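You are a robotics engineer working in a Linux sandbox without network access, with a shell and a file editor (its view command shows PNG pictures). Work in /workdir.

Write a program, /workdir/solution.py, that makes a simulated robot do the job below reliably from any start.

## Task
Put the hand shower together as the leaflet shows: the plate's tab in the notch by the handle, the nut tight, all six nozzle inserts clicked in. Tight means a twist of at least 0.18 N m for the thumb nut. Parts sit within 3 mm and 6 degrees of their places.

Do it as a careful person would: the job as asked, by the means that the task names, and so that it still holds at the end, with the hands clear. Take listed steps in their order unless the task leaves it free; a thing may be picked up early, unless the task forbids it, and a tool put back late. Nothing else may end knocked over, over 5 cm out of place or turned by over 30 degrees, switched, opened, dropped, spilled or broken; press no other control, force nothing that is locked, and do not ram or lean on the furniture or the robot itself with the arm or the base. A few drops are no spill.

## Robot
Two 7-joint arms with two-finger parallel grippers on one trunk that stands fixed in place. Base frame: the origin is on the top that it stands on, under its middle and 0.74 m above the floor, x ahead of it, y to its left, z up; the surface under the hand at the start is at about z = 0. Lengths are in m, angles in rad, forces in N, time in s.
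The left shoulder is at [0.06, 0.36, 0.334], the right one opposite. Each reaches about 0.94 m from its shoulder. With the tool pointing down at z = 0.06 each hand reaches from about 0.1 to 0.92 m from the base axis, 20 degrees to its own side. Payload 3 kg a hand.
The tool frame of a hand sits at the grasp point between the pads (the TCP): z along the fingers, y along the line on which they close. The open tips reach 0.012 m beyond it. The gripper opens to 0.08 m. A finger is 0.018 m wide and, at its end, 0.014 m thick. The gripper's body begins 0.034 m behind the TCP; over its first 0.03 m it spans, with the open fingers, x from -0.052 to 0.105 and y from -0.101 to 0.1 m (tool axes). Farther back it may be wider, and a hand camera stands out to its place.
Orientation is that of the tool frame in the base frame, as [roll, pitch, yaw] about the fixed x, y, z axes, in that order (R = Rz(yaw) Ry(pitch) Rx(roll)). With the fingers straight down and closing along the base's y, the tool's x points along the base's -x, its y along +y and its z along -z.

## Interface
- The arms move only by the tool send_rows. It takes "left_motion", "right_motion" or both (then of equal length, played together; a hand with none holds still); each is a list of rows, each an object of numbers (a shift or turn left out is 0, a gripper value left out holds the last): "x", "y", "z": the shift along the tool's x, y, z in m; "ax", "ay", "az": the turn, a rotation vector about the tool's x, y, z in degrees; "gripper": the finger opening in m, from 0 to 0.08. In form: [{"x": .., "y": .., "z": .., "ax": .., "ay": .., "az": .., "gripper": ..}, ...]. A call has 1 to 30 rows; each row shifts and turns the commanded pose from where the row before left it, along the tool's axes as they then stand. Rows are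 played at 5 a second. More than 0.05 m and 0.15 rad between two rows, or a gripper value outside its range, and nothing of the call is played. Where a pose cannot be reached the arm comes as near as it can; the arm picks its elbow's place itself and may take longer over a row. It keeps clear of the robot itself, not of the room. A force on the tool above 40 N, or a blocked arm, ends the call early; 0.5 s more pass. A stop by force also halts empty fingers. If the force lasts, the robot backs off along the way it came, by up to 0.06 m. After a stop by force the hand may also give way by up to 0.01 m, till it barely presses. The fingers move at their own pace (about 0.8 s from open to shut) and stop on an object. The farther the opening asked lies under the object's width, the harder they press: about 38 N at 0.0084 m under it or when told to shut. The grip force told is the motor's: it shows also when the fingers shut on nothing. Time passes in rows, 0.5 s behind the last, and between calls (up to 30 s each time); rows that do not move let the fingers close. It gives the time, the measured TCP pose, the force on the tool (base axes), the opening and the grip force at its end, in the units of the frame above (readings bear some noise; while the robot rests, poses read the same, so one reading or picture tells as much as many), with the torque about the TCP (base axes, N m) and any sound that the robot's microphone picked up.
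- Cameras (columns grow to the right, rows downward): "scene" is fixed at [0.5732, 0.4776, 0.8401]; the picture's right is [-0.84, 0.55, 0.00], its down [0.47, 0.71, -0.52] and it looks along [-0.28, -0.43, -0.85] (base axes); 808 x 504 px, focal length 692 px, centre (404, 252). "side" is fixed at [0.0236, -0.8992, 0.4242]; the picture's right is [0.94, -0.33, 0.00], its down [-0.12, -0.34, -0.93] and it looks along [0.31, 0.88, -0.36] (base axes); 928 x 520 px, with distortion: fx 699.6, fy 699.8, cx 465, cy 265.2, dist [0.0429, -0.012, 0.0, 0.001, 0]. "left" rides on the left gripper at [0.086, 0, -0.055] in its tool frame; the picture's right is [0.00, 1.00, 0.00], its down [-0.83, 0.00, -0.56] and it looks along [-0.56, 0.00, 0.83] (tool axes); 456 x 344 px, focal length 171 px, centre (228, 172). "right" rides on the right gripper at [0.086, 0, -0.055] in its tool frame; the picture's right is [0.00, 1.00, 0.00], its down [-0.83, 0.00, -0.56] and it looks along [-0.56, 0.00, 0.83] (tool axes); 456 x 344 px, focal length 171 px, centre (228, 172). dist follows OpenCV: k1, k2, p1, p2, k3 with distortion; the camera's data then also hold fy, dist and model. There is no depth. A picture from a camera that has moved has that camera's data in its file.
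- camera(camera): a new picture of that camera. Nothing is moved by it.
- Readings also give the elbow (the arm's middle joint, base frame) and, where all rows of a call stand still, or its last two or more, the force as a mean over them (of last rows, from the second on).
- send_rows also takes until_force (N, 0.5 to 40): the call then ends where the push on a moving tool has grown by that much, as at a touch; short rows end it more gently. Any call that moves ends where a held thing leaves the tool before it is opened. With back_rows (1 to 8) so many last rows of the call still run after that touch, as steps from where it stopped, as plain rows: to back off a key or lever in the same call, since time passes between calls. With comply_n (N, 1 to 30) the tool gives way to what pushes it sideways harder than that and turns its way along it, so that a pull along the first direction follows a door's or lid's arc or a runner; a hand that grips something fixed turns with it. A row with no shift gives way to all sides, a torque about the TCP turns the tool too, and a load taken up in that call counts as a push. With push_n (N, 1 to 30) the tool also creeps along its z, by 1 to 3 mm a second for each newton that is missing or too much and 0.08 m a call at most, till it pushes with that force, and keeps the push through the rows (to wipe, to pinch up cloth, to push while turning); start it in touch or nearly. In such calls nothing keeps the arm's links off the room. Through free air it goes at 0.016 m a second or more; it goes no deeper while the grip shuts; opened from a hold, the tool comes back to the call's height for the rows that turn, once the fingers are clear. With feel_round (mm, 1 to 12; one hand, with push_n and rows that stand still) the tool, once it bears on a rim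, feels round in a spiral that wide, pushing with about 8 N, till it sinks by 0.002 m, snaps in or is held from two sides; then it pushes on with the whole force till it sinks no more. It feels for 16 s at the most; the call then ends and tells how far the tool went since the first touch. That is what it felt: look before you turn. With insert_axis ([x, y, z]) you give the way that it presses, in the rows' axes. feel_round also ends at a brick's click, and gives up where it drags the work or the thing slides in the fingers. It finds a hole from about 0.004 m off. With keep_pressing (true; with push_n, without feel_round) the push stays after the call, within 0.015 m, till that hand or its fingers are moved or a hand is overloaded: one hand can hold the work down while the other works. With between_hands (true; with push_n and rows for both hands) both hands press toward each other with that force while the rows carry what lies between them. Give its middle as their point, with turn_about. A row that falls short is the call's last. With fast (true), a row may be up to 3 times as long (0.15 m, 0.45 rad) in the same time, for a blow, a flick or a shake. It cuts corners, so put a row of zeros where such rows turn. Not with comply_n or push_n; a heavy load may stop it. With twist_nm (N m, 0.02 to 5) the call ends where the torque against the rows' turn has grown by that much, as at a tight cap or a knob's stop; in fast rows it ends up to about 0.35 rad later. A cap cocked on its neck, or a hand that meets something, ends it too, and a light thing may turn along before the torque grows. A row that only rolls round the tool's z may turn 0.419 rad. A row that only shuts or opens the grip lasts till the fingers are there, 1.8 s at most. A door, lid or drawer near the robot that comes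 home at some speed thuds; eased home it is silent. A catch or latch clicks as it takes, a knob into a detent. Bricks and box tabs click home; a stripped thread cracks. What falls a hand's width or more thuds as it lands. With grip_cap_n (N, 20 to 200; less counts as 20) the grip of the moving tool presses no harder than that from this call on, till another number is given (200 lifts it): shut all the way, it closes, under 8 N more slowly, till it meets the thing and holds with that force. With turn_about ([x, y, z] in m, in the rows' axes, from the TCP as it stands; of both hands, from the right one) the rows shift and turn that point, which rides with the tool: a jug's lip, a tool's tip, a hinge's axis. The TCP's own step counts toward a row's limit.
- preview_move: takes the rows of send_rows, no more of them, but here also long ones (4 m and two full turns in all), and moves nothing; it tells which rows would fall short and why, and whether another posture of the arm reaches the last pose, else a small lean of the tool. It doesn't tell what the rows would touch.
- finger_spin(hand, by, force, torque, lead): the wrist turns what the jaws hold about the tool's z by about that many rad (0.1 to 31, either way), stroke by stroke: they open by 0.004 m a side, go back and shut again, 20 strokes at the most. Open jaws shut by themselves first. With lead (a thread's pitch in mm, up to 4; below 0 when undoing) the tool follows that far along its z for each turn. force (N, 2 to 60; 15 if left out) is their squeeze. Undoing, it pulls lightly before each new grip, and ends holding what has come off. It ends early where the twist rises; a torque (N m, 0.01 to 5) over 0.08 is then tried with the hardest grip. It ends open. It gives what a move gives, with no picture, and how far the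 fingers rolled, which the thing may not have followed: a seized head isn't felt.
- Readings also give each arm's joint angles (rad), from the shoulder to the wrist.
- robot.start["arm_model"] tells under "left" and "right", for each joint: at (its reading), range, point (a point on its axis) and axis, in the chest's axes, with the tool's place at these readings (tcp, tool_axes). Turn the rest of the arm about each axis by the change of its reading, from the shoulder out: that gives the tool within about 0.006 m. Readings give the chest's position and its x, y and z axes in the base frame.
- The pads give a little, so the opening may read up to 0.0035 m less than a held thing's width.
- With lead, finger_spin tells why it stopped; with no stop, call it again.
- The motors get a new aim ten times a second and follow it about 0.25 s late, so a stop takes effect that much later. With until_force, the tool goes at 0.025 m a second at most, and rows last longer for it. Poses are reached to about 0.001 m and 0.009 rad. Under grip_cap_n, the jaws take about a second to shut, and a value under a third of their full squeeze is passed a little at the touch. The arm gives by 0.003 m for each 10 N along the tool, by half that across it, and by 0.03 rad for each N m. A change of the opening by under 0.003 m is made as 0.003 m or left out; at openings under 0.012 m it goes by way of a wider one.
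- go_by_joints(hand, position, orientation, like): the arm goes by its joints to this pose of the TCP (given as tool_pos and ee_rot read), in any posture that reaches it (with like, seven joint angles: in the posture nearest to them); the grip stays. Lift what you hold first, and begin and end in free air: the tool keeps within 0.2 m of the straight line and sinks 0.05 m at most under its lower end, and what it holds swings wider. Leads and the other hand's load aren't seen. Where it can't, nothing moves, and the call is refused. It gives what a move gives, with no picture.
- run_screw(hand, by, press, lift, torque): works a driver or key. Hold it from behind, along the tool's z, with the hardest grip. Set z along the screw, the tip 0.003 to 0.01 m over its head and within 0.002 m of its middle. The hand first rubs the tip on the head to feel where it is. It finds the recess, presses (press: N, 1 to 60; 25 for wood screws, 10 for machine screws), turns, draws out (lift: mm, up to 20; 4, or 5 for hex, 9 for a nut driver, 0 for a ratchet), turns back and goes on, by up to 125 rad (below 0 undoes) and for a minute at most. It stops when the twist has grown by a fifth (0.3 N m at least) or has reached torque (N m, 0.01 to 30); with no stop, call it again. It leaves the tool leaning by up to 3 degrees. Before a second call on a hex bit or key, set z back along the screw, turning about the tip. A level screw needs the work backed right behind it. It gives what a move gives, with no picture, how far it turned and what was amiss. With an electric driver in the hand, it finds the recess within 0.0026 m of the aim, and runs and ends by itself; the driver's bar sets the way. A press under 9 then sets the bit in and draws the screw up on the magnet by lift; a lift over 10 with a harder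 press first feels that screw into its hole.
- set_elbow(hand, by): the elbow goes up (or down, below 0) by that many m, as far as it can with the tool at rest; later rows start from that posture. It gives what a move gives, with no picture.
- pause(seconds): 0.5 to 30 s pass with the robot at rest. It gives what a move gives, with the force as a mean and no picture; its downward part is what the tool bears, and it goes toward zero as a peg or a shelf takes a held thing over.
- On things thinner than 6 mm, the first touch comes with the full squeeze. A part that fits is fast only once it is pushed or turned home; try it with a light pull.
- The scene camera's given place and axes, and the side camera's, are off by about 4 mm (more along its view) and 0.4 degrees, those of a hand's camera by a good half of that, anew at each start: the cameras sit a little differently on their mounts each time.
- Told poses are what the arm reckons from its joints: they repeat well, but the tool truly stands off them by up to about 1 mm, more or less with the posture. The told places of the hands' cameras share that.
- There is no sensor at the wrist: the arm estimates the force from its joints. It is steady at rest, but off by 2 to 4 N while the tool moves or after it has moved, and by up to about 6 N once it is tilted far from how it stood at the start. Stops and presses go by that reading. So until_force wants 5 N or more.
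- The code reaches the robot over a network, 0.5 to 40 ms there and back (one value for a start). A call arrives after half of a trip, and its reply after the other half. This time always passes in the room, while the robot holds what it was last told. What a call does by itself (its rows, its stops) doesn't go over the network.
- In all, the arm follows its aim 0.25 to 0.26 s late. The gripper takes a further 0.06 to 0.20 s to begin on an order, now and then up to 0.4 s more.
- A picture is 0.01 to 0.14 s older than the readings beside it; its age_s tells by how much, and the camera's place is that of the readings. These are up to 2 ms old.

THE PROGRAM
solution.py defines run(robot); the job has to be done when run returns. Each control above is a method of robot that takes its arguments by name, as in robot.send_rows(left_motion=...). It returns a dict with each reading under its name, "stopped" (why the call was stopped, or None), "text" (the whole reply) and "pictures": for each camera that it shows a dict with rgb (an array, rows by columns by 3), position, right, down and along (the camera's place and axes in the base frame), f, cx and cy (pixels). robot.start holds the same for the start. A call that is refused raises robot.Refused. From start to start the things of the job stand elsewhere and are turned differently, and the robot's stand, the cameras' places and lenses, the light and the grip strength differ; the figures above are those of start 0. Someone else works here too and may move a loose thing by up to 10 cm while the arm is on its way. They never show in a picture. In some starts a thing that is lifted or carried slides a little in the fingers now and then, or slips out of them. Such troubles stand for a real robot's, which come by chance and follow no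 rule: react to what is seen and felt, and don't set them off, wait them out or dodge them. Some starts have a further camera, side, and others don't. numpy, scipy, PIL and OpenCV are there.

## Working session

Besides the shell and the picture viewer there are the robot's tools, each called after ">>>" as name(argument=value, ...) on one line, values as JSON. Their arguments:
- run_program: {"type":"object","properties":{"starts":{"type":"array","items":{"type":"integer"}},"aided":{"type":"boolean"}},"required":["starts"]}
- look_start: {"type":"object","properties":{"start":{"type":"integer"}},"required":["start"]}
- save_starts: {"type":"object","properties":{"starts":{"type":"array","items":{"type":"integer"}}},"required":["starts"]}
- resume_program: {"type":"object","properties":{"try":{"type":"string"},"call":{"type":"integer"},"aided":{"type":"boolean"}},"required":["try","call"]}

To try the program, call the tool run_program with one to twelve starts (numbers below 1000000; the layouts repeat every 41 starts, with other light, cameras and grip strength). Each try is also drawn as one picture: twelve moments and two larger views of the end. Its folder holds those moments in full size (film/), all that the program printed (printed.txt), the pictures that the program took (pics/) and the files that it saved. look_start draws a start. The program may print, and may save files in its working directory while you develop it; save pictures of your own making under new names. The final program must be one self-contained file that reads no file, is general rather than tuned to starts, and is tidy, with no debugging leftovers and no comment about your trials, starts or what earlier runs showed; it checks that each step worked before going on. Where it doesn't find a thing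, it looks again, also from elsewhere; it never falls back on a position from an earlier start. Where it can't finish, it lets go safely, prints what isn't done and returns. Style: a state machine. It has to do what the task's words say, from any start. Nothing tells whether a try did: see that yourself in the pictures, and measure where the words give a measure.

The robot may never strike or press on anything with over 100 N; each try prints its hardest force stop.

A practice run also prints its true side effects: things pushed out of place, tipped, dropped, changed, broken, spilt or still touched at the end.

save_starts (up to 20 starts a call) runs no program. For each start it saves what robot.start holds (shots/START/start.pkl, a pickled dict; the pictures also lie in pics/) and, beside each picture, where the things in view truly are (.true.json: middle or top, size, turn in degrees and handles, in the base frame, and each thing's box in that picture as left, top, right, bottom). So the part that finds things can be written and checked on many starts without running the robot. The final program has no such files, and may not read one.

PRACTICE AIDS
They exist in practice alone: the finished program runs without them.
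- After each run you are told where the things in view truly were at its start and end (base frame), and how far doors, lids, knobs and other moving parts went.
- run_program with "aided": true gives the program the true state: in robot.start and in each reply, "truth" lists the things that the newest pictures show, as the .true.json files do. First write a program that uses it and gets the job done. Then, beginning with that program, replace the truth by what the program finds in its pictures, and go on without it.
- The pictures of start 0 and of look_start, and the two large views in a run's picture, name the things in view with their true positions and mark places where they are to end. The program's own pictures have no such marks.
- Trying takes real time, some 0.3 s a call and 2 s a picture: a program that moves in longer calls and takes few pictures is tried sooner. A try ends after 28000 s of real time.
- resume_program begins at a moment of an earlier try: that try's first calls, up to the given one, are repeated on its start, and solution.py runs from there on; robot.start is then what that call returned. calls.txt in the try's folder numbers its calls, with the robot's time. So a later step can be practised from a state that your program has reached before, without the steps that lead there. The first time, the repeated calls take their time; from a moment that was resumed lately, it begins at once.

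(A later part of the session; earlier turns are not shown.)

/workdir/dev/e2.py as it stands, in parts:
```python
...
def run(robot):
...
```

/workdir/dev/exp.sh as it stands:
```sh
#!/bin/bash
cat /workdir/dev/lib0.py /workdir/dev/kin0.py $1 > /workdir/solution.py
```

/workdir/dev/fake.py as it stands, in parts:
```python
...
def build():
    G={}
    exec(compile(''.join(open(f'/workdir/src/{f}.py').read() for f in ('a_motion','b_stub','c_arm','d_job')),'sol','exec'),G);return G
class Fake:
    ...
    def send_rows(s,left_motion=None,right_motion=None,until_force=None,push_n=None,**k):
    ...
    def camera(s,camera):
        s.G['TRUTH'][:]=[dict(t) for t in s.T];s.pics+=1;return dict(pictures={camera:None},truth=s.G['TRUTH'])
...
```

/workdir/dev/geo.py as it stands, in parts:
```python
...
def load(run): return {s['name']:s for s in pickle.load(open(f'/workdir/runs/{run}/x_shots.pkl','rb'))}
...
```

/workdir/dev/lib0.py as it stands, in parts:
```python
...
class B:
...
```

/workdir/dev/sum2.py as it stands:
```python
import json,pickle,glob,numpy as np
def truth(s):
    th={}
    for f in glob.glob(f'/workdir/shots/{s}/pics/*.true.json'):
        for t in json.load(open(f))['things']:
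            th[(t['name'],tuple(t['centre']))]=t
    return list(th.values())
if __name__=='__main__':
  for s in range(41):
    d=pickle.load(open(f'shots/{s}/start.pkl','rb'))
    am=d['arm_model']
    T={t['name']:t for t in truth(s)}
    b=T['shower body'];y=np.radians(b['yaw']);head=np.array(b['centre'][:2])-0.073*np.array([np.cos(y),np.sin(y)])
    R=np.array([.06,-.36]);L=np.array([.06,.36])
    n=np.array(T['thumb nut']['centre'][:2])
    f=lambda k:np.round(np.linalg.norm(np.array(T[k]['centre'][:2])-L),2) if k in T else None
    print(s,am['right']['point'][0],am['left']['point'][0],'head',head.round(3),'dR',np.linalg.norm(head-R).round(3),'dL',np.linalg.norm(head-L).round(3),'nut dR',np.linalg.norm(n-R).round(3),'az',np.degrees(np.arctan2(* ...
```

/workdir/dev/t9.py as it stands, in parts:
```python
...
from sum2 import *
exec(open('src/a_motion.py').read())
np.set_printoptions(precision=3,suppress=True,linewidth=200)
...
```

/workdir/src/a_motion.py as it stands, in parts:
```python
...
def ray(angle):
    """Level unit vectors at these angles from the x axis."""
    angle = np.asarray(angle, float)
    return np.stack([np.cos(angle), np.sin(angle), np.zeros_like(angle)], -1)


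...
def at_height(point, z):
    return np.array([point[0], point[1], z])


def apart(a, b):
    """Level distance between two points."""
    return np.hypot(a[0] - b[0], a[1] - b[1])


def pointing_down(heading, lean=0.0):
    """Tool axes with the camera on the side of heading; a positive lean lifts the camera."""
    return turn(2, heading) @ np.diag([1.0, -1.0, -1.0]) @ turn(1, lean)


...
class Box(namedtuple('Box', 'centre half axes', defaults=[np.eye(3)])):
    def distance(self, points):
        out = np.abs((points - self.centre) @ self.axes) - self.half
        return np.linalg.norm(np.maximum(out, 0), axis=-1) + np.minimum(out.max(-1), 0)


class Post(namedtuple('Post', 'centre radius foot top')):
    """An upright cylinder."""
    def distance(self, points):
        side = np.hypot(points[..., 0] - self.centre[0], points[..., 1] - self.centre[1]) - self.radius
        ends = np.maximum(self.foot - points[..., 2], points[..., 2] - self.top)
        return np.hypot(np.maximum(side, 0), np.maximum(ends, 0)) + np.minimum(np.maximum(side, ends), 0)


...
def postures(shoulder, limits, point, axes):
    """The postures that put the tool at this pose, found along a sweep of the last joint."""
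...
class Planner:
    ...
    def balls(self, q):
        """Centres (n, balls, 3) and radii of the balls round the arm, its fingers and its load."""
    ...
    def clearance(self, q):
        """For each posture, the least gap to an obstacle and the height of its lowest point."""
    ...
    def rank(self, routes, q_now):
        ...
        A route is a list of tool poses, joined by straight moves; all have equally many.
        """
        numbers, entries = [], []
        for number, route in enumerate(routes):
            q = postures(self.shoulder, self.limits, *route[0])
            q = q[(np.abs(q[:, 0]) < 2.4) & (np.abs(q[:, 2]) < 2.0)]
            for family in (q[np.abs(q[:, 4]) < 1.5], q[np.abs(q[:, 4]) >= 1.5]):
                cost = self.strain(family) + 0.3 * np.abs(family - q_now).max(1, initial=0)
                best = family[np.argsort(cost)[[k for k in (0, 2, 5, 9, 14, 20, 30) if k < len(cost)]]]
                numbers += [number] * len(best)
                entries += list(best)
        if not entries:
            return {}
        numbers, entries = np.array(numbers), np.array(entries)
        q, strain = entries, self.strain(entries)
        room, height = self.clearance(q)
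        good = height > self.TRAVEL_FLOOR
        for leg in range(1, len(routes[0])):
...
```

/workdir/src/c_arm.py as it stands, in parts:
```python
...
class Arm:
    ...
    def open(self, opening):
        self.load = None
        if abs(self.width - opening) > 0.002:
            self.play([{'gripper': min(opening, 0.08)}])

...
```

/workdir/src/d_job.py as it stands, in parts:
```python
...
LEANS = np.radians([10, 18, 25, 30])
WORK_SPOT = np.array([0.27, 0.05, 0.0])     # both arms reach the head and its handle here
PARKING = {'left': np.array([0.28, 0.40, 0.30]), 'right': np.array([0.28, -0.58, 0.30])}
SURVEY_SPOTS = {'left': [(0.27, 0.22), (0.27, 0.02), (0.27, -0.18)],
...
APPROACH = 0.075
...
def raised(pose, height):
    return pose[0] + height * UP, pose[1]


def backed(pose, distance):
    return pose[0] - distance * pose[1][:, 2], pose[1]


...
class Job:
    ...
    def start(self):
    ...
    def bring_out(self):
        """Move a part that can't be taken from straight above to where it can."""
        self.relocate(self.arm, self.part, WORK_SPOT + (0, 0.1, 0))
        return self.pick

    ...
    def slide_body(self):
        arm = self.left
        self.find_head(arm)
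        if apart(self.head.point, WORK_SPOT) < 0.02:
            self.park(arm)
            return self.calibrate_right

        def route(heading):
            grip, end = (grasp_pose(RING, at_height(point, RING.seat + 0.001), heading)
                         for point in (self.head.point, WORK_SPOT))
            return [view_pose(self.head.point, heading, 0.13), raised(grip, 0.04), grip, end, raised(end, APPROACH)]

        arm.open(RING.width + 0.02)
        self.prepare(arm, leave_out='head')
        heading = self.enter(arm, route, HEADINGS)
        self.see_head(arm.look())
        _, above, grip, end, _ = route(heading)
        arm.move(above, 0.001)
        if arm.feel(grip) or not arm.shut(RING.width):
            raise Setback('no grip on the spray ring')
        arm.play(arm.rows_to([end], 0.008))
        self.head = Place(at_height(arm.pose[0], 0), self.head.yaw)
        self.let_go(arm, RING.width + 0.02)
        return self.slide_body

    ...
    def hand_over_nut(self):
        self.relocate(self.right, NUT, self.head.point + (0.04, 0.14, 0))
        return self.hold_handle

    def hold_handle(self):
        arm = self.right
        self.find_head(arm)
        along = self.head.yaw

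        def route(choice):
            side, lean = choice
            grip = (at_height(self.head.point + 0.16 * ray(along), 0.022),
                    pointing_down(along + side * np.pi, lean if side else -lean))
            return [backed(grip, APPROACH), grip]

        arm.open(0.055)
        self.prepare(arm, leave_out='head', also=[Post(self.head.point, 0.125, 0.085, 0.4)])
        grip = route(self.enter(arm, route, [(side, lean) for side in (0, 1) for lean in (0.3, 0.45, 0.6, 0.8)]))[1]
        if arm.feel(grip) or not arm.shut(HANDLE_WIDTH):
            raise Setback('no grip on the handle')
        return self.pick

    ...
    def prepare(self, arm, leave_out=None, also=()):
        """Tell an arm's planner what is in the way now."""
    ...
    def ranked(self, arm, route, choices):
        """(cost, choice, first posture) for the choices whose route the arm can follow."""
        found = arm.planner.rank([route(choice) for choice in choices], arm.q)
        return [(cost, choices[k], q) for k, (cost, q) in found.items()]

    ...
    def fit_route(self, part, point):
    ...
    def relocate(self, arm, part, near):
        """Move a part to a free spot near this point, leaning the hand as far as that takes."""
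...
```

```bash
cd /workdir; export OMP_NUM_THREADS=1; cat > dev/t10.py <<'E'
from fake import *
G=build();globals().update({k:v for k,v in G.items() if k[0]!='_'})
np.set_printoptions(precision=3,suppress=True,linewidth=200)
r=Fake(G,0);J=Job(r);J.to_fit=J.to_fit[4:];J.leaflet=Place(np.array([.445,-.1,0]),0.)
J.left.readings['left_joint angles']=np.array([-.1,0,0,2,0,1,0])
for deg in range(-150,-40,10):
    J.head=Place(WORK_SPOT,np.radians(deg));arm=J.right;along=J.head.yaw
    def route(choice):
        side, lean = choice
        grip = (at_height(J.head.point + 0.16 * ray(along), 0.022), pointing_down(along + side * np.pi, lean if side else -lean))
        return [backed(grip, APPROACH), grip]
    J.prepare(arm, leave_out='head', also=[Post(J.head.point, 0.125, 0.085, 0.4)]);arm.planner.opening=.055
    C=[(side, lean) for side in (0, 1) for lean in (0.2,0.3, 0.45, 0.6, 0.8)]
    print(deg,[(c,round(k,2)) for k,c,q in J.ranked(arm,route,C)])
    if deg in(-70,-90):
      for c in C:
        Q=postures(arm.planner.shoulder,arm.planner.limits,*route(c)[1]);Q=Q[np.abs(Q[:,2])<2]
        if len(Q):
            cen,rad=arm.planner.balls(Q);D=np.array([(o.distance(cen)-rad) for o in arm.planner.obstacles]);k=D.min((0,2)).argmax()
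            print('   ',c,len(Q),D[:,k].min(1)[-6:],D[:,k].argmin(1)[-2:],arm.planner.clearance(Q[k:k+1]),Q[k])
E
cd dev; python3 t10.py
```

```text
-150 []
-140 []
-130 [((0, 0.6), np.float64(4.02))]
-120 [((0, 0.45), np.float64(3.89))]
-110 []
-100 [((0, 0.6), np.float64(1.93)), ((0, 0.45), np.float64(2.96))]
-90 [((0, 0.6), np.float64(1.49)), ((0, 0.45), np.float64(2.6))]
    (0, 0.2) 334 [ 0.154  0.168  0.122  0.171  0.101 -0.026] [17 16] (array([-0.026]), array([0.012])) [ 0.621  0.362  0.009  2.915 -0.565 -0.299 -0.388]
    (0, 0.3) 303 [ 0.157  0.171  0.126  0.174  0.101 -0.012] [17 16] (array([-0.012]), array([0.012])) [ 0.324  0.424  0.288  2.954 -0.34  -0.409 -0.668]
    (0, 0.45) 243 [0.158 0.098 0.123 0.025 0.099 0.008] [17 16] (array([0.008]), array([0.012])) [ 2.676  1.48  -1.109  2.919  2.439  1.513 -1.888]
    (0, 0.6) 181 [0.138 0.089 0.103 0.049 0.097 0.028] [17 16] (array([0.028]), array([0.001])) [ 2.7    1.572 -0.991  2.965  2.717  1.655 -1.868]
    (0, 0.8) 160 [0.171 0.187 0.147 0.193 0.093 0.052] [17 19] (array([0.052]), array([-0.02])) [-0.164  0.437  0.718  2.771  2.235  0.546 -3.348]
    (1, 0.2) 306 [ 0.154  0.168  0.122  0.171  0.101 -0.03 ] [21 25] (array([-0.03]), array([0.012])) [ 0.207  0.448  0.313  2.586 -2.218 -0.054 -2.008]
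    (1, 0.3) 279 [ 0.157  0.171  0.126  0.174  0.101 -0.037] [21 25] (array([-0.037]), array([0.012])) [ 0.397  0.392  0.497  2.585  2.441  0.024 -0.028]
    (1, 0.45) 241 [ 0.161  0.176  0.133  0.18   0.099 -0.038] [21 25] (array([-0.038]), array([0.012])) [-0.117  0.521  0.778  2.579  2.807  0.074 -0.688]
    (1, 0.6) 206 [ 0.166  0.181  0.139  0.185  0.097 -0.024] [21 25] (array([-0.024]), array([0.012])) [ 0.003  0.394  0.697  2.711  2.369  0.333 -0.168]
    (1, 0.8) 188 [ 0.171  0.187  0.147  0.193  0.093 -0.004] [21 25] (array([-0.004]), array([0.012])) [ 1.289  0.351 -0.551  2.842  2.237  0.939  0.152]
-80 [((0, 0.6), np.float64(1.2)), ((0, 0.45), np.float64(2.32))]
-70 [((0, 0.6), np.float64(1.2)), ((0, 0.45), np.float64(2.36))]
    (0, 0.2) 227 [ 0.215  0.23   0.181  0.231  0.05  -0.026] [10 16] (array([-0.026]), array([0.012])) [ 0.707  0.54  -0.23   2.377 -2.124 -0.373  0.752]
    (0, 0.3) 243 [ 0.219  0.234  0.186  0.229  0.04  -0.012] [10 16] (array([-0.012]), array([0.012])) [ 0.662  0.554 -0.262  2.464 -1.802 -0.448  0.352]
    (0, 0.45) 261 [0.226 0.241 0.194 0.229 0.026 0.008] [10 16] (array([0.008]), array([0.012])) [-0.091  0.678  0.439  2.348 -2.413 -0.269  0.772]
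    (0, 0.6) 265 [0.232 0.248 0.201 0.252 0.041 0.028] [17 16] (array([0.028]), array([0.001])) [-0.676  0.889  0.766  2.672 -1.223  0.023 -0.748]
    (0, 0.8) 234 [0.239 0.256 0.21  0.26  0.034 0.052] [17 19] (array([0.034]), array([-0.02])) [-0.797  0.976  0.948  2.782 -0.074 -0.012 -1.848]
    (1, 0.2) 227 [ 0.215  0.23   0.181  0.228  0.053 -0.03 ] [21 25] (array([-0.03]), array([0.012])) [ 0.618  0.539 -0.125  2.347 -2.268 -0.344 -2.248]
    (1, 0.3) 243 [ 0.219  0.234  0.186  0.231  0.04  -0.037] [10 25] (array([-0.037]), array([0.012])) [ 0.705  0.56  -0.304  2.469 -1.775 -0.469 -2.808]
    (1, 0.45) 259 [ 0.12   0.047  0.071 -0.02   0.045 -0.038] [21 25] (array([-0.038]), array([0.012])) [ 2.383  1.708 -1.23   2.739  2.283  1.861  0.892]
    (1, 0.6) 265 [ 0.232  0.248  0.201  0.237  0.006 -0.024] [10 25] (array([-0.024]), array([0.012])) [-0.309  0.813  0.56   2.338 -2.42  -0.286 -2.508]
    (1, 0.8) 264 [ 0.239  0.256  0.21   0.26   0.018 -0.004] [12 25] (array([-0.004]), array([0.012])) [ 2.341 -1.399 -1.917  2.388  1.956 -0.496 -0.708]
-60 [((0, 0.6), np.float64(1.56)), ((0, 0.45), np.float64(2.31))]
-50 [((0, 0.45), np.float64(2.78))]
```

```bash
cd /workdir; export OMP_NUM_THREADS=1; cat > dev/t10.py <<'E'
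from fake import *
G=build();globals().update({k:v for k,v in G.items() if k[0]!='_'})
np.set_printoptions(precision=3,suppress=True,linewidth=200)
r=Fake(G,0);J=Job(r);J.to_fit=J.to_fit[4:];J.leaflet=Place(np.array([.445,-.1,0]),0.)
J.left.readings['left_joint angles']=np.array([-.1,0,0,2,0,1,0])
print(' '*14,*[f'{d:5d}' for d in range(-150,-40,10)])
for spot in [(x,y,0) for x in(.27,.30,.33) for y in (.05,.1,.15,.2)]:
  out=[]
  for deg in range(-150,-40,10):
    J.head=Place(np.array(spot),np.radians(deg));arm=J.right;along=J.head.yaw
    def route(choice):
        side, lean = choice
        grip = (at_height(J.head.point + 0.165 * ray(along), 0.022), pointing_down(along + side * np.pi, lean if side else -lean))
        return [raised(grip, 0.06), grip]
    J.prepare(arm, leave_out='head', also=[Post(J.head.point, 0.125, 0.085, 0.4)]);arm.planner.opening=.055
    C=[(side, lean) for side in (0, 1) for lean in (0.45,0.52, 0.6, 0.9,1.0)]
    out.append(min([k for k,c,q in J.ranked(arm,route,C)],default=99))
  J.prepare(J.left,leave_out='head');J.left.planner.other_arm=np.empty((0,3)),np.empty(0)
  n=J.ranked(J.left,J.fit_route(NUT,J.head.point),HEADINGS)
  J.prepare(arm,leave_out='head');arm.planner.opening=.03
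  ins=J.ranked(arm,J.fit_route(INSERT,J.head.point),HEADINGS)
  print(spot,*[f'{o:5.1f}' for o in out],len(n),round(min(k for k,c,q in n),2),len(ins))
E
cd dev; python3 t10.py
```

```text
                -150  -140  -130  -120  -110  -100   -90   -80   -70   -60   -50
(0.27, 0.05, 0)  99.0  99.0   3.1   3.0   2.2   1.6   1.4   1.0   1.0   1.5  99.0 17 0.6 24
(0.27, 0.1, 0)  99.0  99.0  99.0  99.0   1.8   1.6   1.3   1.0   1.0   1.4  99.0 23 0.74 24
(0.27, 0.15, 0)  99.0  99.0  99.0  99.0   2.1   1.6   1.3   0.9   0.9   1.3  99.0 14 1.77 24
(0.27, 0.2, 0)   3.0  99.0  99.0   3.2   2.0   1.7   1.3   0.9   0.9   1.3  99.0 14 2.23 24
(0.3, 0.05, 0)  99.0  99.0   3.0   2.3   1.8   1.5   1.3   1.0   1.7  99.0  99.0 19 0.54 24
(0.3, 0.1, 0)  99.0  99.0  99.0   2.0   1.7   1.5   1.2   0.9   1.6  99.0  99.0 19 0.62 24
(0.3, 0.15, 0)  99.0  99.0  99.0   2.0   1.6   1.4   1.2   0.8   1.5  99.0  99.0 23 0.94 24
(0.3, 0.2, 0)   2.2  99.0   1.7   1.9   1.5   1.5   1.2   0.8   1.5  99.0  99.0 13 1.8 24
(0.33, 0.05, 0)   3.9   3.0   2.2   1.9   1.6   1.4   1.1   1.6  99.0  99.0  99.0 19 0.51 24
(0.33, 0.1, 0)  99.0   2.8   2.0   1.7   1.6   1.4   1.1   1.5  99.0  99.0  99.0 18 0.54 24
(0.33, 0.15, 0)  99.0   1.8   1.9   1.6   1.8   1.4   1.1   1.5  99.0  99.0  99.0 23 0.65 24
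(0.33, 0.2, 0)   2.0   1.8   1.5   1.5   1.5   1.4   1.0   1.4  99.0  99.0  99.0 23 1.1 24
```

```bash
cd /workdir; export OMP_NUM_THREADS=1; cat > dev/t11.py <<'E'
from fake import *
G=build();globals().update({k:v for k,v in G.items() if k[0]!='_'})
np.set_printoptions(precision=3,suppress=True,linewidth=200)
for n in (0,7,10,27):
    r=Fake(G,n);J=Job(r);J.MOST_SETBACKS=0
    with contextlib.redirect_stdout(io.StringIO()):J.run()
    print(J.head,J.leaflet,[t for t in r.T if t['name']=='leaflet'],J.right.q)
    arm=J.right;along=J.head.yaw
    def route(choice):
        side, lean = choice
        grip = (at_height(J.head.point + 0.16 * ray(along), 0.022), pointing_down(along + side * np.pi, lean if side else -lean))
        return [backed(grip, APPROACH), grip]
    print(J.ranked(arm,route,[(0,.45),(0,.6)]))
E
cd dev; python3 t11.py
```

```text
Place(point=array([0.27, 0.05, 0.  ]), yaw=np.float64(-1.1693705988362009)) Place(point=array([ 0.465, -0.116,  0.   ]), yaw=np.float64(0.08726646259971638)) [{'name': 'leaflet', 'centre': [0.561, -0.108, 0.133], 'size': [0.42, 0.193, 0.265], 'yaw': -85.0, 'tilt': 0, 'foot_top_z': [0.0, 0.265], 'box': [0, 0, 456, 178]}] [ 1.003  0.168  0.061  2.355 -0.017  0.619  0.292]
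[]
Place(point=array([0.27, 0.05, 0.  ]), yaw=np.float64(-1.9198621771937625)) Place(point=array([ 0.485, -0.284,  0.   ]), yaw=np.float64(0.03490658503988664)) [{'name': 'leaflet', 'centre': [0.581, -0.281, 0.133], 'size': [0.42, 0.193, 0.265], 'yaw': -88.0, 'tilt': 0, 'foot_top_z': [0.0, 0.265], 'box': [0, 85, 243, 271]}] [ 1.27  -0.041 -0.08   2.64  -0.006  0.543 -2.208]
[]
Place(point=array([0.27, 0.05, 0.  ]), yaw=np.float64(-1.9373154697137058)) Place(point=array([ 0.488, -0.252,  0.   ]), yaw=np.float64(-0.0872664625997166)) [{'name': 'leaflet', 'centre': [0.584, -0.26, 0.133], 'size': [0.42, 0.193, 0.265], 'yaw': -95.0, 'tilt': 0, 'foot_top_z': [0.0, 0.265], 'box': [0, 60, 234, 307]}] [ 1.27  -0.041 -0.08   2.64  -0.006  0.543 -2.208]
[]
Place(point=array([0.27, 0.05, 0.  ]), yaw=np.float64(-1.1519173063162575)) Place(point=array([0.484, 0.041, 0.   ]), yaw=np.float64(0.08726646259971638)) [{'name': 'leaflet', 'centre': [0.58, 0.049, 0.133], 'size': [0.42, 0.193, 0.265], 'yaw': -85.0, 'tilt': 0, 'foot_top_z': [0.0, 0.265], 'box': [99, 72, 456, 308]}] [ 1.003  0.168  0.061  2.355 -0.017  0.619  0.292]
[]
```

```bash
cd /workdir; export OMP_NUM_THREADS=1; python3 - <<'E'
s=open('src/a_motion.py').read()
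s=s.replace('''                best = family[np.argsort(cost)[[k for k in (0, 2, 5, 9, 14, 20, 30) if k < len(cost)]]]
''','''                best = family[np.argsort(cost)[[k * k for k in range(16) if k * k < len(cost)]]]
''')
open('src/a_motion.py','w').write(s)
s=open('src/d_job.py').read()
s=s.replace('''            grip = (at_height(self.head.point + 0.16 * ray(along), 0.022),
                    pointing_down(along + side * np.pi, lean if side else -lean))
            return [backed(grip, APPROACH), grip]
''','''            grip = (at_height(self.head.point + 0.165 * ray(along), 0.022),
                    pointing_down(along + side * np.pi, lean if side else -lean))
            return [raised(grip, 0.065), grip]
''').replace("for lean in (0.3, 0.45, 0.6, 0.8)]","for lean in (0.45, 0.52, 0.6, 0.9, 1.0)]").replace("WORK_SPOT = np.array([0.27, 0.05, 0.0])","WORK_SPOT = np.array([0.28, 0.06, 0.0])")
open('src/d_job.py','w').write(s)
E
cd dev; python3 t10.py | head -8; python3 fake.py 0 7 10 27 13 | cut -c1-200
```

```text
                -150  -140  -130  -120  -110  -100   -90   -80   -70   -60   -50
(0.27, 0.05, 0)  99.0  99.0   3.1   2.7   2.2   1.6   1.4   1.0   1.0   1.5  99.0 21 0.6 24
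(0.27, 0.1, 0)  99.0  99.0  99.0  99.0   1.8   1.6   1.3   1.0   1.0   1.4  99.0 24 0.74 24
(0.27, 0.15, 0)  99.0  99.0  99.0  99.0   2.1   1.5   1.3   0.9   0.9   1.3  99.0 23 1.78 24
(0.27, 0.2, 0)   3.0  99.0  99.0   2.5   2.0   1.5   1.3   0.9   0.9   1.3  99.0 18 2.23 24
(0.3, 0.05, 0)  99.0  99.0   2.9   2.3   1.8   1.5   1.3   1.0   1.7  99.0  99.0 20 0.54 24
(0.3, 0.1, 0)  99.0  99.0  99.0   2.0   1.7   1.5   1.2   0.9   1.6  99.0  99.0 21 0.62 24
(0.3, 0.15, 0)  99.0  99.0   3.4   2.0   1.6   1.4   1.2   0.8   1.5  99.0  99.0 24 0.94 24
0 cpu 5 sim 277 calls 135 pics 39 ['hold_handle: the right arm finds no way there', 'hold_handle: the right arm finds no way there', 'hold_handle: the right arm finds no way there', 'hold_handle: the 
7 cpu 8 sim 623 calls 229 pics 52 ['The hand shower is put together.']
10 cpu 8 sim 655 calls 247 pics 53 ['The hand shower is put together.']
27 cpu 2 sim 242 calls 121 pics 38 ['hold_handle: the right arm finds no way there', 'hold_handle: the right arm finds no way there', 'hold_handle: the right arm finds no way there', 'hold_handle: the
13 cpu 14 sim 731 calls 281 pics 54 ['The hand shower is put together.']
```

```bash
cd /workdir; export OMP_NUM_THREADS=1; python3 - <<'E'
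s=open('src/d_job.py').read()
s=s.replace("WORK_SPOT = np.array([0.28, 0.06, 0.0])     # both arms reach the head and its handle here\n","WORK_SPOT = np.array([0.29, 0.11, 0.0])     # both arms reach the head and its handle here\n")
s=s.replace("PARKING = {'left': np.array([0.28, 0.40, 0.30])","PARKING = {'left': np.array([0.31, 0.44, 0.32])")
s=s.replace('''        if apart(self.head.point, WORK_SPOT) < 0.02:
''','''        spot = WORK_SPOT - (0.09 * np.cos(self.head.yaw), 0, 0)
        if apart(self.head.point, spot) < 0.035:
''').replace("for point in (self.head.point, WORK_SPOT))","for point in (self.head.point, spot))")
s=s.replace("self.relocate(self.arm, self.part, WORK_SPOT + (0, 0.1, 0))","self.relocate(self.arm, self.part, WORK_SPOT)")
s=s.replace("self.head.point + (0.04, 0.14, 0)","self.head.point + (0.02, 0.13, 0)")
open('src/d_job.py','w').write(s)
E
(python3 dev/fake.py $(seq 0 20) > /tmp/a.txt &  python3 dev/fake.py $(seq 21 40) > /tmp/b.txt; wait); cat /tmp/a.txt /tmp/b.txt | cut -c1-150
cat > dev/mk.sh <<'E'
#!/bin/bash
# mk.sh stub|dev|final
cd /workdir/src
case $1 in
 stub) cat a_motion.py b_stub.py c_arm.py d_job.py z_dev.py $2 > ../solution.py;;
 dev) cat a_motion.py b_vision.py c_arm.py d_job.py z_dev.py $2 > ../solution.py;;
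 final) cat a_motion.py b_vision.py c_arm.py d_job.py > ../solution.py;;
esac
python3 -m py_compile ../solution.py
E
chmod +x dev/mk.sh; dev/mk.sh stub
```

```text
0 cpu 4 sim 670 calls 248 pics 53 ['The hand shower is put together.']
1 cpu 12 sim 629 calls 236 pics 52 ['The hand shower is put together.']
2 cpu 7 sim 646 calls 241 pics 52 ['The hand shower is put together.']
3 cpu 6 sim 629 calls 232 pics 52 ['The hand shower is put together.']
4 cpu 10 sim 631 calls 231 pics 52 ['The hand shower is put together.']
5 cpu 14 sim 650 calls 241 pics 53 ['The hand shower is put together.']
6 cpu 7 sim 651 calls 245 pics 52 ['The hand shower is put together.']
7 cpu 7 sim 631 calls 233 pics 52 ['The hand shower is put together.']
8 cpu 7 sim 613 calls 224 pics 52 ['The hand shower is put together.']
9 cpu 13 sim 682 calls 259 pics 53 ['The hand shower is put together.']
10 cpu 10 sim 648 calls 245 pics 53 ['The hand shower is put together.']
11 cpu 8 sim 640 calls 239 pics 52 ['The hand shower is put together.']
12 cpu 12 sim 627 calls 231 pics 52 ['The hand shower is put together.']
13 cpu 15 sim 728 calls 279 pics 54 ['The hand shower is put together.']
14 cpu 11 sim 666 calls 255 pics 53 ['The hand shower is put together.']
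15 cpu 8 sim 643 calls 240 pics 52 ['The hand shower is put together.']
16 cpu 12 sim 636 calls 237 pics 52 ['The hand shower is put together.']
17 cpu 12 sim 634 calls 237 pics 52 ['The hand shower is put together.']
18 cpu 13 sim 630 calls 233 pics 52 ['The hand shower is put together.']
19 cpu 7 sim 666 calls 253 pics 53 ['The hand shower is put together.']
20 cpu 8 sim 669 calls 253 pics 53 ['The hand shower is put together.']
21 cpu 8 sim 655 calls 245 pics 52 ['The hand shower is put together.']
22 cpu 10 sim 641 calls 237 pics 52 ['The hand shower is put together.']
23 cpu 5 sim 622 calls 229 pics 52 ['The hand shower is put together.']
24 cpu 8 sim 660 calls 249 pics 53 ['The hand shower is put together.']
25 cpu 12 sim 631 calls 235 pics 52 ['The hand shower is put together.']
26 cpu 12 sim 632 calls 231 pics 52 ['The hand shower is put together.']
27 cpu 3 sim 637 calls 234 pics 52 ['The hand shower is put together.']
28 cpu 12 sim 645 calls 241 pics 52 ['The hand shower is put together.']
29 cpu 11 sim 626 calls 229 pics 52 ['The hand shower is put together.']
30 cpu 7 sim 648 calls 239 pics 52 ['The hand shower is put together.']
31 cpu 12 sim 636 calls 239 pics 52 ['The hand shower is put together.']
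32 cpu 11 sim 658 calls 247 pics 53 ['The hand shower is put together.']
33 cpu 11 sim 628 calls 233 pics 52 ['The hand shower is put together.']
34 cpu 8 sim 645 calls 241 pics 52 ['The hand shower is put together.']
35 cpu 9 sim 638 calls 238 pics 52 ['The hand shower is put together.']
36 cpu 5 sim 626 calls 229 pics 52 ['The hand shower is put together.']
37 cpu 11 sim 644 calls 241 pics 52 ['The hand shower is put together.']
38 cpu 9 sim 667 calls 252 pics 53 ['The hand shower is put together.']
39 cpu 14 sim 656 calls 245 pics 53 ['The hand shower is put together.']
40 cpu 12 sim 692 calls 262 pics 53 ['The hand shower is put together.']
```

>>> run_program(starts=[1], aided=true)

```text
start 1: the program ran to its end; ended at 468 s after 233 calls; force stops 0; side effects: hs body is still touched; pressed on utility wall south with the arm or base; picture: runs/019_start1/film.png
truly, at the start (base frame, m): shower body middle [0.227, -0.261, 0.028], turned -93.0 degrees; flow disc middle [0.109, -0.134, 0.005], turned -118.0 degrees; rotor middle [0.137, -0.061, 0.006], turned -59.0 degrees; face plate middle [0.352, -0.022, 0.01], turned -70.0 degrees; spray ring middle [0.186, 0.015, 0.004], turned -86.0 degrees; nozzle insert middle [0.349, -0.425, 0.015], turned -90.0 degrees; nozzle insert middle [0.349, -0.48, 0.015], turned -90.0 degrees; nozzle insert middle [0.349, -0.535, 0.015], turned -90.0 degrees; nozzle insert middle [0.401, -0.425, 0.015], turned -90.0 degrees; nozzle insert middle [0.401, -0.48, 0.015], turned -90.0 degrees; nozzle insert middle [0.401, -0.535, 0.015], turned -90.0 degrees; thumb nut middle [0.236, -0.49, 0.006], turned -104.0 degrees; leaflet middle [0.567, -0.185, 0.133], turned -93.0 degrees
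truly, at the end (base frame, m): shower body middle [0.277, 0.04, 0.028], turned -102.0 degrees; flow disc middle [0.292, 0.111, 0.017], turned -112.0 degrees; rotor middle [0.292, 0.111, 0.027], turned -40.0 degrees; face plate middle [0.292, 0.108, 0.04], turned -102.0 degrees; spray ring middle [0.293, 0.112, 0.044], turned -101.0 degrees; nozzle insert middle [0.349, -0.425, 0.015], turned -90.0 degrees; nozzle insert middle [0.349, -0.48, 0.015], turned -90.0 degrees; nozzle insert middle [0.349, -0.535, 0.015], turned -90.0 degrees; nozzle insert middle [0.401, -0.425, 0.015], turned -90.0 degrees; nozzle insert middle [0.401, -0.48, 0.015], turned -90.0 degrees; nozzle insert middle [0.401, -0.535, 0.015], turned -90.0 degrees; thumb nut middle [0.293, 0.111, 0.055], turned 65.0 degrees; leaflet middle [0.567, -0.185, 0.133], turned -93.0 degrees
 note left send_rows 460.8 [0.2862 0.0586 0.1878] [-0.5, 0.7, 1.3] w 0.053 ['hardest press of base, trunk or arm so far: 194 N', 'stops so far: 6']
      note left send_rows 461.9 [0.2847 0.0589 0.2248] [-0.7, -0.4, -0.1] w 0.053 ['the left forearm leant on something, up to 13 N', 'hardest press of base, trunk or arm so far: 194 N', 'stops so far: 7', 'stopped in row 3 (left hand): the arm was blocked (forearm on something outside); the commanded pose is now the measured one']
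screw_down: stopped in row 3 (left hand): the arm was blocked (forearm on something outside); the commanded pose is now the measured one
== screw_down thumb nut t=461.9 cpu=10
      note left finger_spin 465.4 [0.2847 0.0589 0.2246] [-0.7, -0.5, -0.1] w 0.0 ['hardest press of base, trunk or arm so far: 194 N', 'stops so far: 7', 'fingers rolled: 0.0', 'strokes: 0', 'stopped: the jaws are shut, and hold nothing']
t: 465.4
left_tool_pos: [0.2847, 0.0589, 0.2246]
left_ee_rot: [-3.101, 0.028, -2.201]
left_force: [-0.7, -0.5, -0.1]
left_mean force: [-0.72, -0.44, -0.07]
left_wrist_torque: [0.01, -0.03, -0.03]
left_width: 0.0
left_finger_force: 6.8
left_joint angles: [-1.0, 0.969, 1.927, 2.684, -1.042, 1.185, -3.644]
left_elbow: [0.2571, 0.5239, 0.537]
right_tool_pos: [0.258, -0.051, 0.0222]
right_ee_rot: [3.14, 0.517, -1.775]
right_force: [-1.9, -0.1, 0.4]
right_mean force: [-1.97, -0.09, 0.36]
right_wrist_torque: [-0.07, -0.15, -0.17]
right_width: 0.0268
right_finger_force: 26.1
right_joint angles: [-0.649, 1.049, 0.988, 2.669, -2.463, 0.489, 1.096]
right_elbow: [0.338, -0.4852, 0.452]
chest position: [0.0, -0.0001, 0.3341]
chest axes: [[1.0, 0.0, 0.0], [0.0, 1.0, 0.0], [0.0, 0.0, 1.0]]
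hardest press of base, trunk or arm so far: 194 N
stops so far: 7
fingers rolled: 0.0
strokes: 0
stopped: the jaws are shut, and hold nothing
      note left send_rows 466.7 [0.2847 0.0589 0.2246] [-0.7, -0.5, -0.1] w 0.053 ['hardest press of base, trunk or arm so far: 194 N', 'stops so far: 7']
      note left send_rows 467.5 [0.2844 0.0584 0.2309] [-0.9, -0.4, -0.8] w 0.053 ['the left forearm leant on something, up to 42 N', 'hardest press of base, trunk or arm so far: 194 N', 'stops so far: 8', 'stopped in row 2 (left hand): the arm was blocked; the commanded pose is now the measured one']
screw_down: stopped in row 2 (left hand): the arm was blocked; the commanded pose is now the measured one
Not done: thumb nut, nozzle insert, nozzle insert, nozzle insert, nozzle insert, nozzle insert, nozzle insert
```

```bash
cd /workdir; grep -v "^left_\|^right_\|^chest" runs/019_start1/printed.txt | cut -c1-420 | head -130
```

```text
== start flow disc t=0.0 cpu=1
== survey_left flow disc t=7.0 cpu=1
      look 0 ['survey', 'survey_left'] t=11.1
      look 1 ['survey', 'survey_left'] t=13.0
      look 2 ['survey', 'survey_left'] t=14.9
== calibrate_left flow disc t=14.9 cpu=1
      look 3 ['calibrate', 'calibrate_left'] t=16.4
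      look 4 ['calibrate', 'calibrate_left'] t=18.1
      look 5 ['calibrate', 'calibrate_left'] t=19.7
      look 6 ['calibrate', 'calibrate_left'] t=25.5
== pick flow disc t=25.5 cpu=1
      look 7 ['take', 'pick'] t=28.5
== put_on_stud flow disc t=37.0 cpu=1
      look 8 ['line_up', 'put_on_stud'] t=38.2
      in hand [-0.   0.3  8.2] tilt 0 yaw -103.0 w 0.0528
      note left send_rows 45.2 [ 0.2318 -0.1893  0.0246] [-1.0, -0.5, 0.4] w 0.0528 ["stopped in row 13 (left hand): the force on the tool changed by as much as was asked; the commanded pose now lies on the row's line, as far along as the tool got"]
== check flow disc t=47.2 cpu=2
      look 9 ['check', 'g'] t=48.3
flow disc fitted
== pick rotor t=48.3 cpu=2
      look 10 ['take', 'pick'] t=50.7
== put_on_stud rotor t=57.9 cpu=2
      look 11 ['line_up', 'put_on_stud'] t=59.3
      in hand [ 0.  -0.1  8. ] tilt 0 yaw -29.0 w 0.0264
      note left send_rows 65.8 [ 0.2296 -0.1891  0.0356] [-0.1, -0.2, 1.1] w 0.0264 ["stopped in row 11 (left hand): the force on the tool changed by as much as was asked; the commanded pose now lies on the row's line, as far along as the tool got"]
== check rotor t=67.9 cpu=2
      look 12 ['check', 'g'] t=69.0
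rotor fitted
== pick face plate t=69.0 cpu=2
      look 13 ['take', 'pick'] t=72.1
== put_on_stud face plate t=80.0 cpu=3
      look 14 ['line_up', 'put_on_stud'] t=81.1
      in hand [ 2.8  2.4 13.8] tilt 0 yaw -92.0 w 0.0284
== check face plate t=89.2 cpu=3
      look 15 ['check', 'g'] t=90.3
face plate fitted
== pick spray ring t=90.3 cpu=3
      look 16 ['take', 'pick'] t=93.2
== put_on_stud spray ring t=99.7 cpu=3
      look 17 ['line_up', 'put_on_stud'] t=101.4
      in hand [-0.  -0.2  9.7] tilt 0 yaw -100.0 w 0.0396
== check spray ring t=109.5 cpu=3
      look 18 ['check', 'g'] t=110.6
spray ring fitted
== slide_body thumb nut t=110.6 cpu=3
      look 19 ['find_head', 'slide_body'] t=111.5
      look 20 ['slide_body', 'g'] t=113.6
== slide_body thumb nut t=130.7 cpu=4
      look 21 ['find_head', 'slide_body'] t=134.4
== calibrate_right thumb nut t=136.5 cpu=4
      look 22 ['calibrate', 'calibrate_right'] t=139.8
      look 23 ['calibrate', 'calibrate_right'] t=146.7
      look 24 ['calibrate', 'calibrate_right'] t=152.4
      look 25 ['calibrate', 'calibrate_right'] t=154.1
== survey_right thumb nut t=154.1 cpu=4
      look 26 ['survey', 'survey_right'] t=156.7
      look 27 ['survey', 'survey_right'] t=159.3
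      look 28 ['survey', 'survey_right'] t=161.5
== hand_over_nut thumb nut t=161.5 cpu=4
      look 29 ['take', 'relocate'] t=166.7
      refused go_by_joints it found no way there; nothing moved
      refused go_by_joints it found no way there; nothing moved
== hold_handle thumb nut t=187.9 cpu=5
      look 30 ['find_head', 'hold_handle'] t=189.5
      refused go_by_joints it found no way there; nothing moved
      refused go_by_joints it found no way there; nothing moved
      refused go_by_joints it found no way there; nothing moved
      refused go_by_joints it found no way there; nothing moved
      refused go_by_joints it found no way there; nothing moved
      refused go_by_joints it found no way there; nothing moved
      refused go_by_joints it found no way there; nothing moved
== pick thumb nut t=208.6 cpu=9
      look 31 ['take', 'pick'] t=214.2
== put_on_stud thumb nut t=220.7 cpu=9
      refused go_by_joints it found no way there; nothing moved
      look 32 ['line_up', 'put_on_stud'] t=227.7
      in hand [ 0.3 -0.2  7.5] tilt 0 yaw -59.0 w 0.0328
      note left send_rows 232.6 [0.2928 0.1106 0.0695] [-0.5, 0.1, 1.0] w 0.0328 ["stopped in row 3 (left hand): the force on the tool changed by as much as was asked; the commanded pose now lies on the row's line, as far along as the tool got"]
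== screw_down thumb nut t=232.6 cpu=10
      note left finger_spin 297.2 [0.2926 0.1111 0.0658] [-1.6, -0.1, -0.4] w 0.0508 ['fingers rolled: 18.675', 'strokes: 7']
t: 297.2
fingers rolled: 18.675
strokes: 7
      note left finger_spin 359.7 [0.2927 0.1114 0.0626] [0.1, -0.5, -0.5] w 0.051 ['fingers rolled: 16.406', 'strokes: 6']
t: 359.7
fingers rolled: 16.406
strokes: 6
      note left finger_spin 421.4 [0.2936 0.1109 0.0655] [-0.9, -0.5, -1.1] w 0.051 ['fingers rolled: 10.472', 'strokes: 6']
t: 421.4
fingers rolled: 10.472
strokes: 6
      note left send_rows 424.9 [0.2915 0.0973 0.1168] [-1.4, 0.1, -0.4] w 0.0539 ['the left forearm leant on something, up to 115 N', 'hardest press of base, trunk or arm so far: 113 N', 'stops so far: 1', 'stopped in row 3 (left hand): the arm was blocked (forearm on something outside); the commanded pose is now the measured one']
screw_down: stopped in row 3 (left hand): the arm was blocked (forearm on something outside); the commanded pose is now the measured one
== screw_down thumb nut t=424.9 cpu=10
      note left finger_spin 428.4 [0.2913 0.0974 0.1166] [-1.3, -0.1, -0.4] w 0.0 ['hardest press of base, trunk or arm so far: 113 N', 'stops so far: 1', 'fingers rolled: 0.0', 'strokes: 0', 'stopped: the jaws are shut, and hold nothing']
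t: 428.4
hardest press of base, trunk or arm so far: 113 N
stops so far: 1
fingers rolled: 0.0
strokes: 0
stopped: the jaws are shut, and hold nothing
      note left send_rows 429.6 [0.2913 0.0974 0.1166] [-1.3, -0.1, -0.4] w 0.0532 ['hardest press of base, trunk or arm so far: 113 N', 'stops so far: 1']
      note left send_rows 431.6 [0.2912 0.0842 0.1352] [-0.9, 0.1, -0.3] w 0.0532 ['the left forearm leant on something, up to 103 N', 'hardest press of base, trunk or arm so far: 113 N', 'stops so far: 2', 'stopped in row 3 (left hand): the arm was blocked (forearm on something outside); the commanded pose is now the measured one']
screw_down: stopped in row 3 (left hand): the arm was blocked (forearm on something outside); the commanded pose is now the measured one
== screw_down thumb nut t=431.6 cpu=10
      note left finger_spin 435.1 [0.2912 0.0842 0.1351] [-1.0, 0.1, -0.3] w 0.0 ['hardest press of base, trunk or arm so far: 113 N', 'stops so far: 2', 'fingers rolled: 0.0', 'strokes: 0', 'stopped: the jaws are shut, and hold nothing']
t: 435.1
hardest press of base, trunk or arm so far: 113 N
stops so far: 2
fingers rolled: 0.0
strokes: 0
stopped: the jaws are shut, and hold nothing
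      note left send_rows 436.4 [0.2912 0.0842 0.135 ] [-1.0, 0.1, -0.4] w 0.053 ['hardest press of base, trunk or arm so far: 113 N', 'stops so far: 2']
      note left send_rows 437.7 [0.2885 0.0829 0.1587] [0.2, 0.3, 0.3] w 0.053 ['the left forearm leant on something, up to 197 N', 'hardest press of base, trunk or arm so far: 194 N', 'stops so far: 3', 'stopped in row 3 (left hand): the arm was blocked (forearm on something outside); the commanded pose is now the measured one']
screw_down: stopped in row 3 (left hand): the arm was blocked (forearm on something outside); the commanded pose is now the measured one
== screw_down thumb nut t=437.7 cpu=10
      note left finger_spin 441.2 [0.2884 0.0827 0.1585] [0.3, 0.3, 0.4] w 0.0 ['the left forearm leant on something, up to 20 N', 'hardest press of base, trunk or arm so far: 194 N', 'stops so far: 3', 'fingers rolled: 0.0', 'strokes: 0', 'stopped: the jaws are shut, and hold nothing']
t: 441.2
the left forearm leant on something, up to 20 N
hardest press of base, trunk or arm so far: 194 N
stops so far: 3
fingers rolled: 0.0
strokes: 0
stopped: the jaws are shut, and hold nothing
      note left send_rows 442.4 [0.2884 0.0827 0.1584] [0.3, 0.3, 0.4] w 0.0526 ['hardest press of base, trunk or arm so far: 194 N', 'stops so far: 3']
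      note left send_rows 443.1 [0.2885 0.0829 0.1599] [-0.1, 0.4, 0.4] w 0.0526 ['the left forearm leant on something, up to 39 N', 'hardest press of base, trunk or arm so far: 194 N', 'stops so far: 4', 'stopped in row 2 (left hand): the arm was blocked (forearm on something outside); the commanded pose is now the measured one']
screw_down: stopped in row 2 (left hand): the arm was blocked (forearm on something outside); the commanded pose is now the measured one
== screw_down thumb nut t=443.1 cpu=10
      note left finger_spin 446.4 [0.2885 0.083  0.1595] [0.0, 0.4, 0.3] w 0.0 ['the left forearm leant on something, up to 14 N', 'hardest press of base, trunk or arm so far: 194 N', 'stops so far: 4', 'fingers rolled: 0.0', 'strokes: 0', 'stopped: the jaws are shut, and hold nothing']
t: 446.4
```

View /workdir/runs/019_start1/film.png

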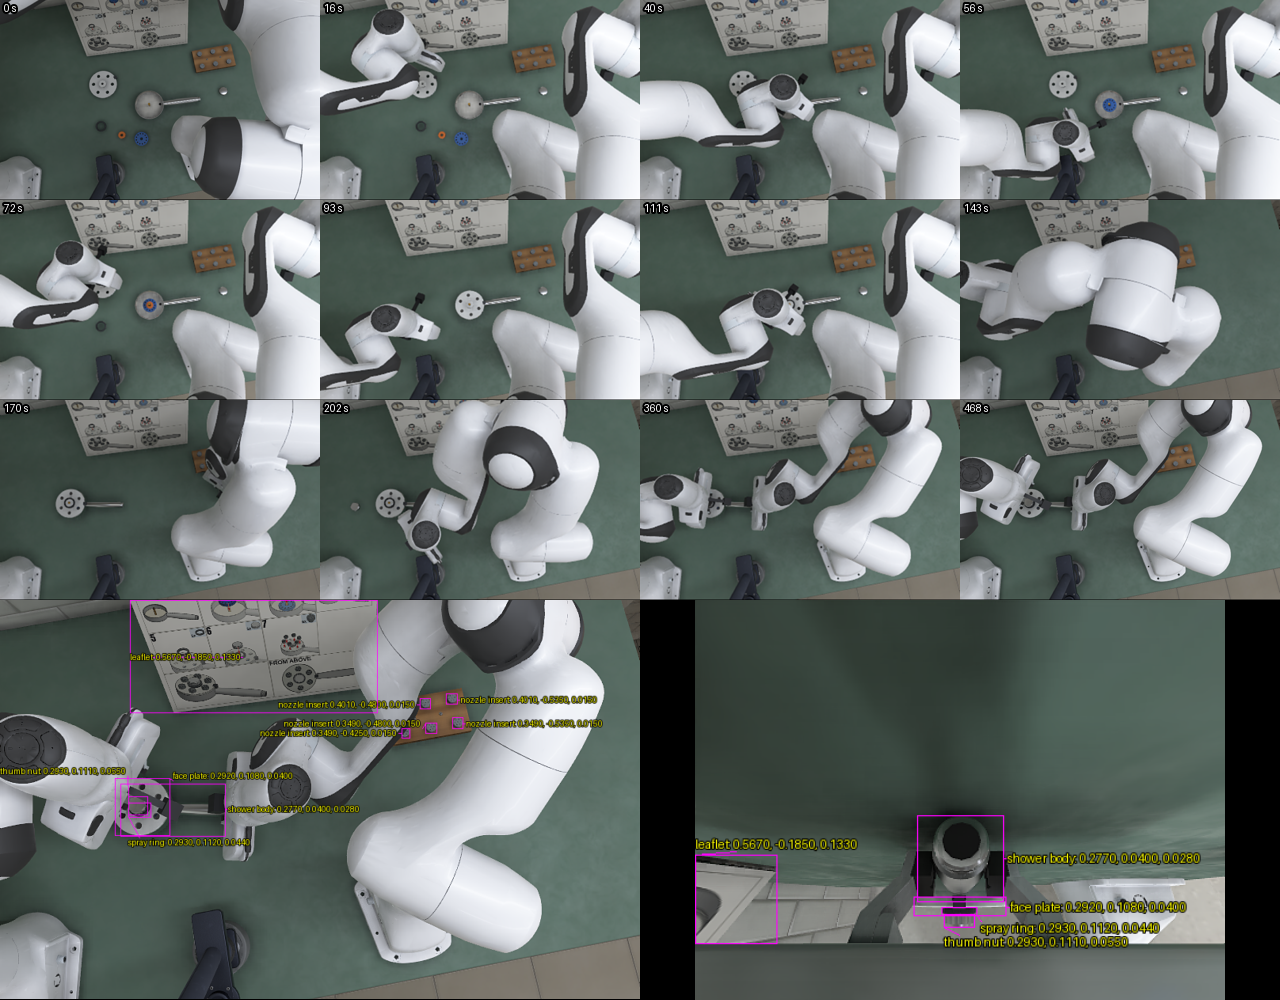

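```bash
cd /workdir; grep "left_joint\|left_elbow\|left_ee_rot\|left_wrist\|left_tool" runs/019_start1/printed.txt | head -20; sed -n 150,215p runs/019_start1/calls.txt | cut -c1-260; python3 - <<'E'
import pickle,numpy as np
d=pickle.load(open('/workdir/shots/1/start.pkl','rb'))
for h in('left','right'):print(d['arm_model'][h]['range'])
E
```

```text
left_tool_pos: [0.2926, 0.1111, 0.0658]
left_ee_rot: [-3.136, 0.002, -1.147]
left_wrist_torque: [-0.01, -0.15, 0.0]
left_joint angles: [-0.148, 0.175, 0.798, 2.852, -0.667, 0.211, -2.99]
left_elbow: [0.1788, 0.318, 0.635]
left_tool_pos: [0.2927, 0.1114, 0.0626]
left_ee_rot: [-3.133, -0.007, -1.845]
left_wrist_torque: [0.06, 0.11, -0.02]
left_joint angles: [-0.422, 0.297, 0.991, 2.81, -1.016, 0.286, -3.445]
left_elbow: [0.212, 0.3529, 0.623]
left_tool_pos: [0.2936, 0.1109, 0.0655]
left_ee_rot: [-3.126, -0.007, -2.162]
left_wrist_torque: [0.04, -0.12, -0.09]
left_joint angles: [-0.632, 0.433, 1.161, 2.786, -1.199, 0.415, -3.648]
left_elbow: [0.236, 0.3949, 0.607]
left_tool_pos: [0.2913, 0.0974, 0.1166]
left_ee_rot: [-3.116, -0.003, -2.171]
left_wrist_torque: [-0.07, -0.14, 0.04]
left_joint angles: [-0.979, 0.778, 1.566, 2.786, -1.264, 0.824, -3.618]
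left_elbow: [0.2519, 0.498, 0.5591]
150 167.7 s send_rows
151 170.4 s send_rows
152 171.5 s send_rows
153 173.0 s send_rows
154 175.4 s go_by_joints
155 176.4 s go_by_joints
156 177.5 s go_by_joints
157 180.3 s go_by_joints
158 182.7 s go_by_joints
159 182.7 s preview_move
160 183.9 s send_rows
161 185.6 s send_rows
162 186.8 s send_rows
163 187.9 s send_rows
164 189.5 s go_by_joints
165 189.5 s camera
166 190.7 s send_rows
167 192.3 s go_by_joints
168 193.3 s go_by_joints
169 194.1 s go_by_joints
170 194.8 s go_by_joints
171 200.0 s go_by_joints
172 201.9 s go_by_joints
173 203.5 s go_by_joints
174 203.5 s preview_move
175 207.5 s send_rows
176 208.6 s send_rows
177 209.5 s send_rows
178 212.0 s go_by_joints
179 214.2 s go_by_joints
180 214.3 s preview_move
181 214.3 s camera
182 215.2 s send_rows
183 215.9 s send_rows
184 218.7 s send_rows
185 219.6 s send_rows
186 220.7 s send_rows
187 222.7 s go_by_joints
188 224.0 s go_by_joints
189 225.8 s go_by_joints
190 227.7 s go_by_joints
191 227.7 s preview_move
192 227.7 s camera
193 229.1 s send_rows
194 229.9 s send_rows
195 230.6 s send_rows
196 231.3 s send_rows
197 232.6 s send_rows
198 297.2 s finger_spin
199 359.7 s finger_spin
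200 421.4 s finger_spin
201 422.6 s send_rows
202 424.9 s send_rows
203 428.4 s finger_spin
204 429.6 s send_rows
205 431.6 s send_rows
206 435.1 s finger_spin
207 436.4 s send_rows
208 437.7 s send_rows
209 441.2 s finger_spin
210 442.4 s send_rows
211 443.1 s send_rows
212 446.4 s finger_spin
213 447.7 s send_rows
214 449.3 s send_rows
215 452.8 s finger_spin
[[-2.86234, 2.86234], [-1.72788, 1.72788], [-2.86234, 2.86234], [0.10472, 3.03687], [-2.86234, 2.86234], [-0.57596, 3.12414], [-3.64774, 2.07694]]
[[-2.86234, 2.86234], [-1.72788, 1.72788], [-2.86234, 2.86234], [0.10472, 3.03687], [-2.86234, 2.86234], [-0.57596, 3.12414], [-3.64774, 2.07694]]
```

```bash
cd /workdir; cat > dev/e4.py <<'E'
def show(b,r,tag):
    print(tag,r['t'],'z',r['left_tool_pos'],'yaw',round(np.degrees(r['left_ee_rot'][2]),1),'F',r['left_force'],'T',r['left_wrist_torque'],'w',r['left_width'],'g',r['left_finger_force'],'RF',r['right_force'],'q',r['left_joint angles'],r['stopped'],[l for l in r['text'].split('\n') if 'heard' in l])
def nut(robot):
    for t in robot.camera(camera='left')['truth']:
        if t['name'] in('thumb nut','shower body'): print('     ',t['name'],t['centre'],t['yaw'],t['tilt'])
def run(robot):
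    b=B(robot);show(b,robot.start,'start')
    def S(rows,tag,**k):
        r=robot.send_rows(left_motion=rows,**k);show(b,r,tag);return r
    dz=0.00125/15
    S([dict(az=24,z=dz)]*3,'first',twist_nm=0.3)
    q7=-robot.pause(seconds=0.5)['left_joint angles'][6]
    n=int(round((q7-(0.785-1.26))/0.419));print(q7,n)
    S([dict(gripper=0.042)]+[dict(az=-24)]*n,'back');nut(robot)
    for k in range(13):
        S([dict(gripper=0.0)],'shut',grip_cap_n=20)
        r=S([dict(az=24,z=dz)]*6,f'turn{k}',twist_nm=0.25)
        S([dict(gripper=0.042)]+[dict(az=-24)]*6,'back')
        if k%4==0:nut(robot)
    nut(robot)
E
dev/exp.sh dev/e4.py
```

```text
(no output)
```

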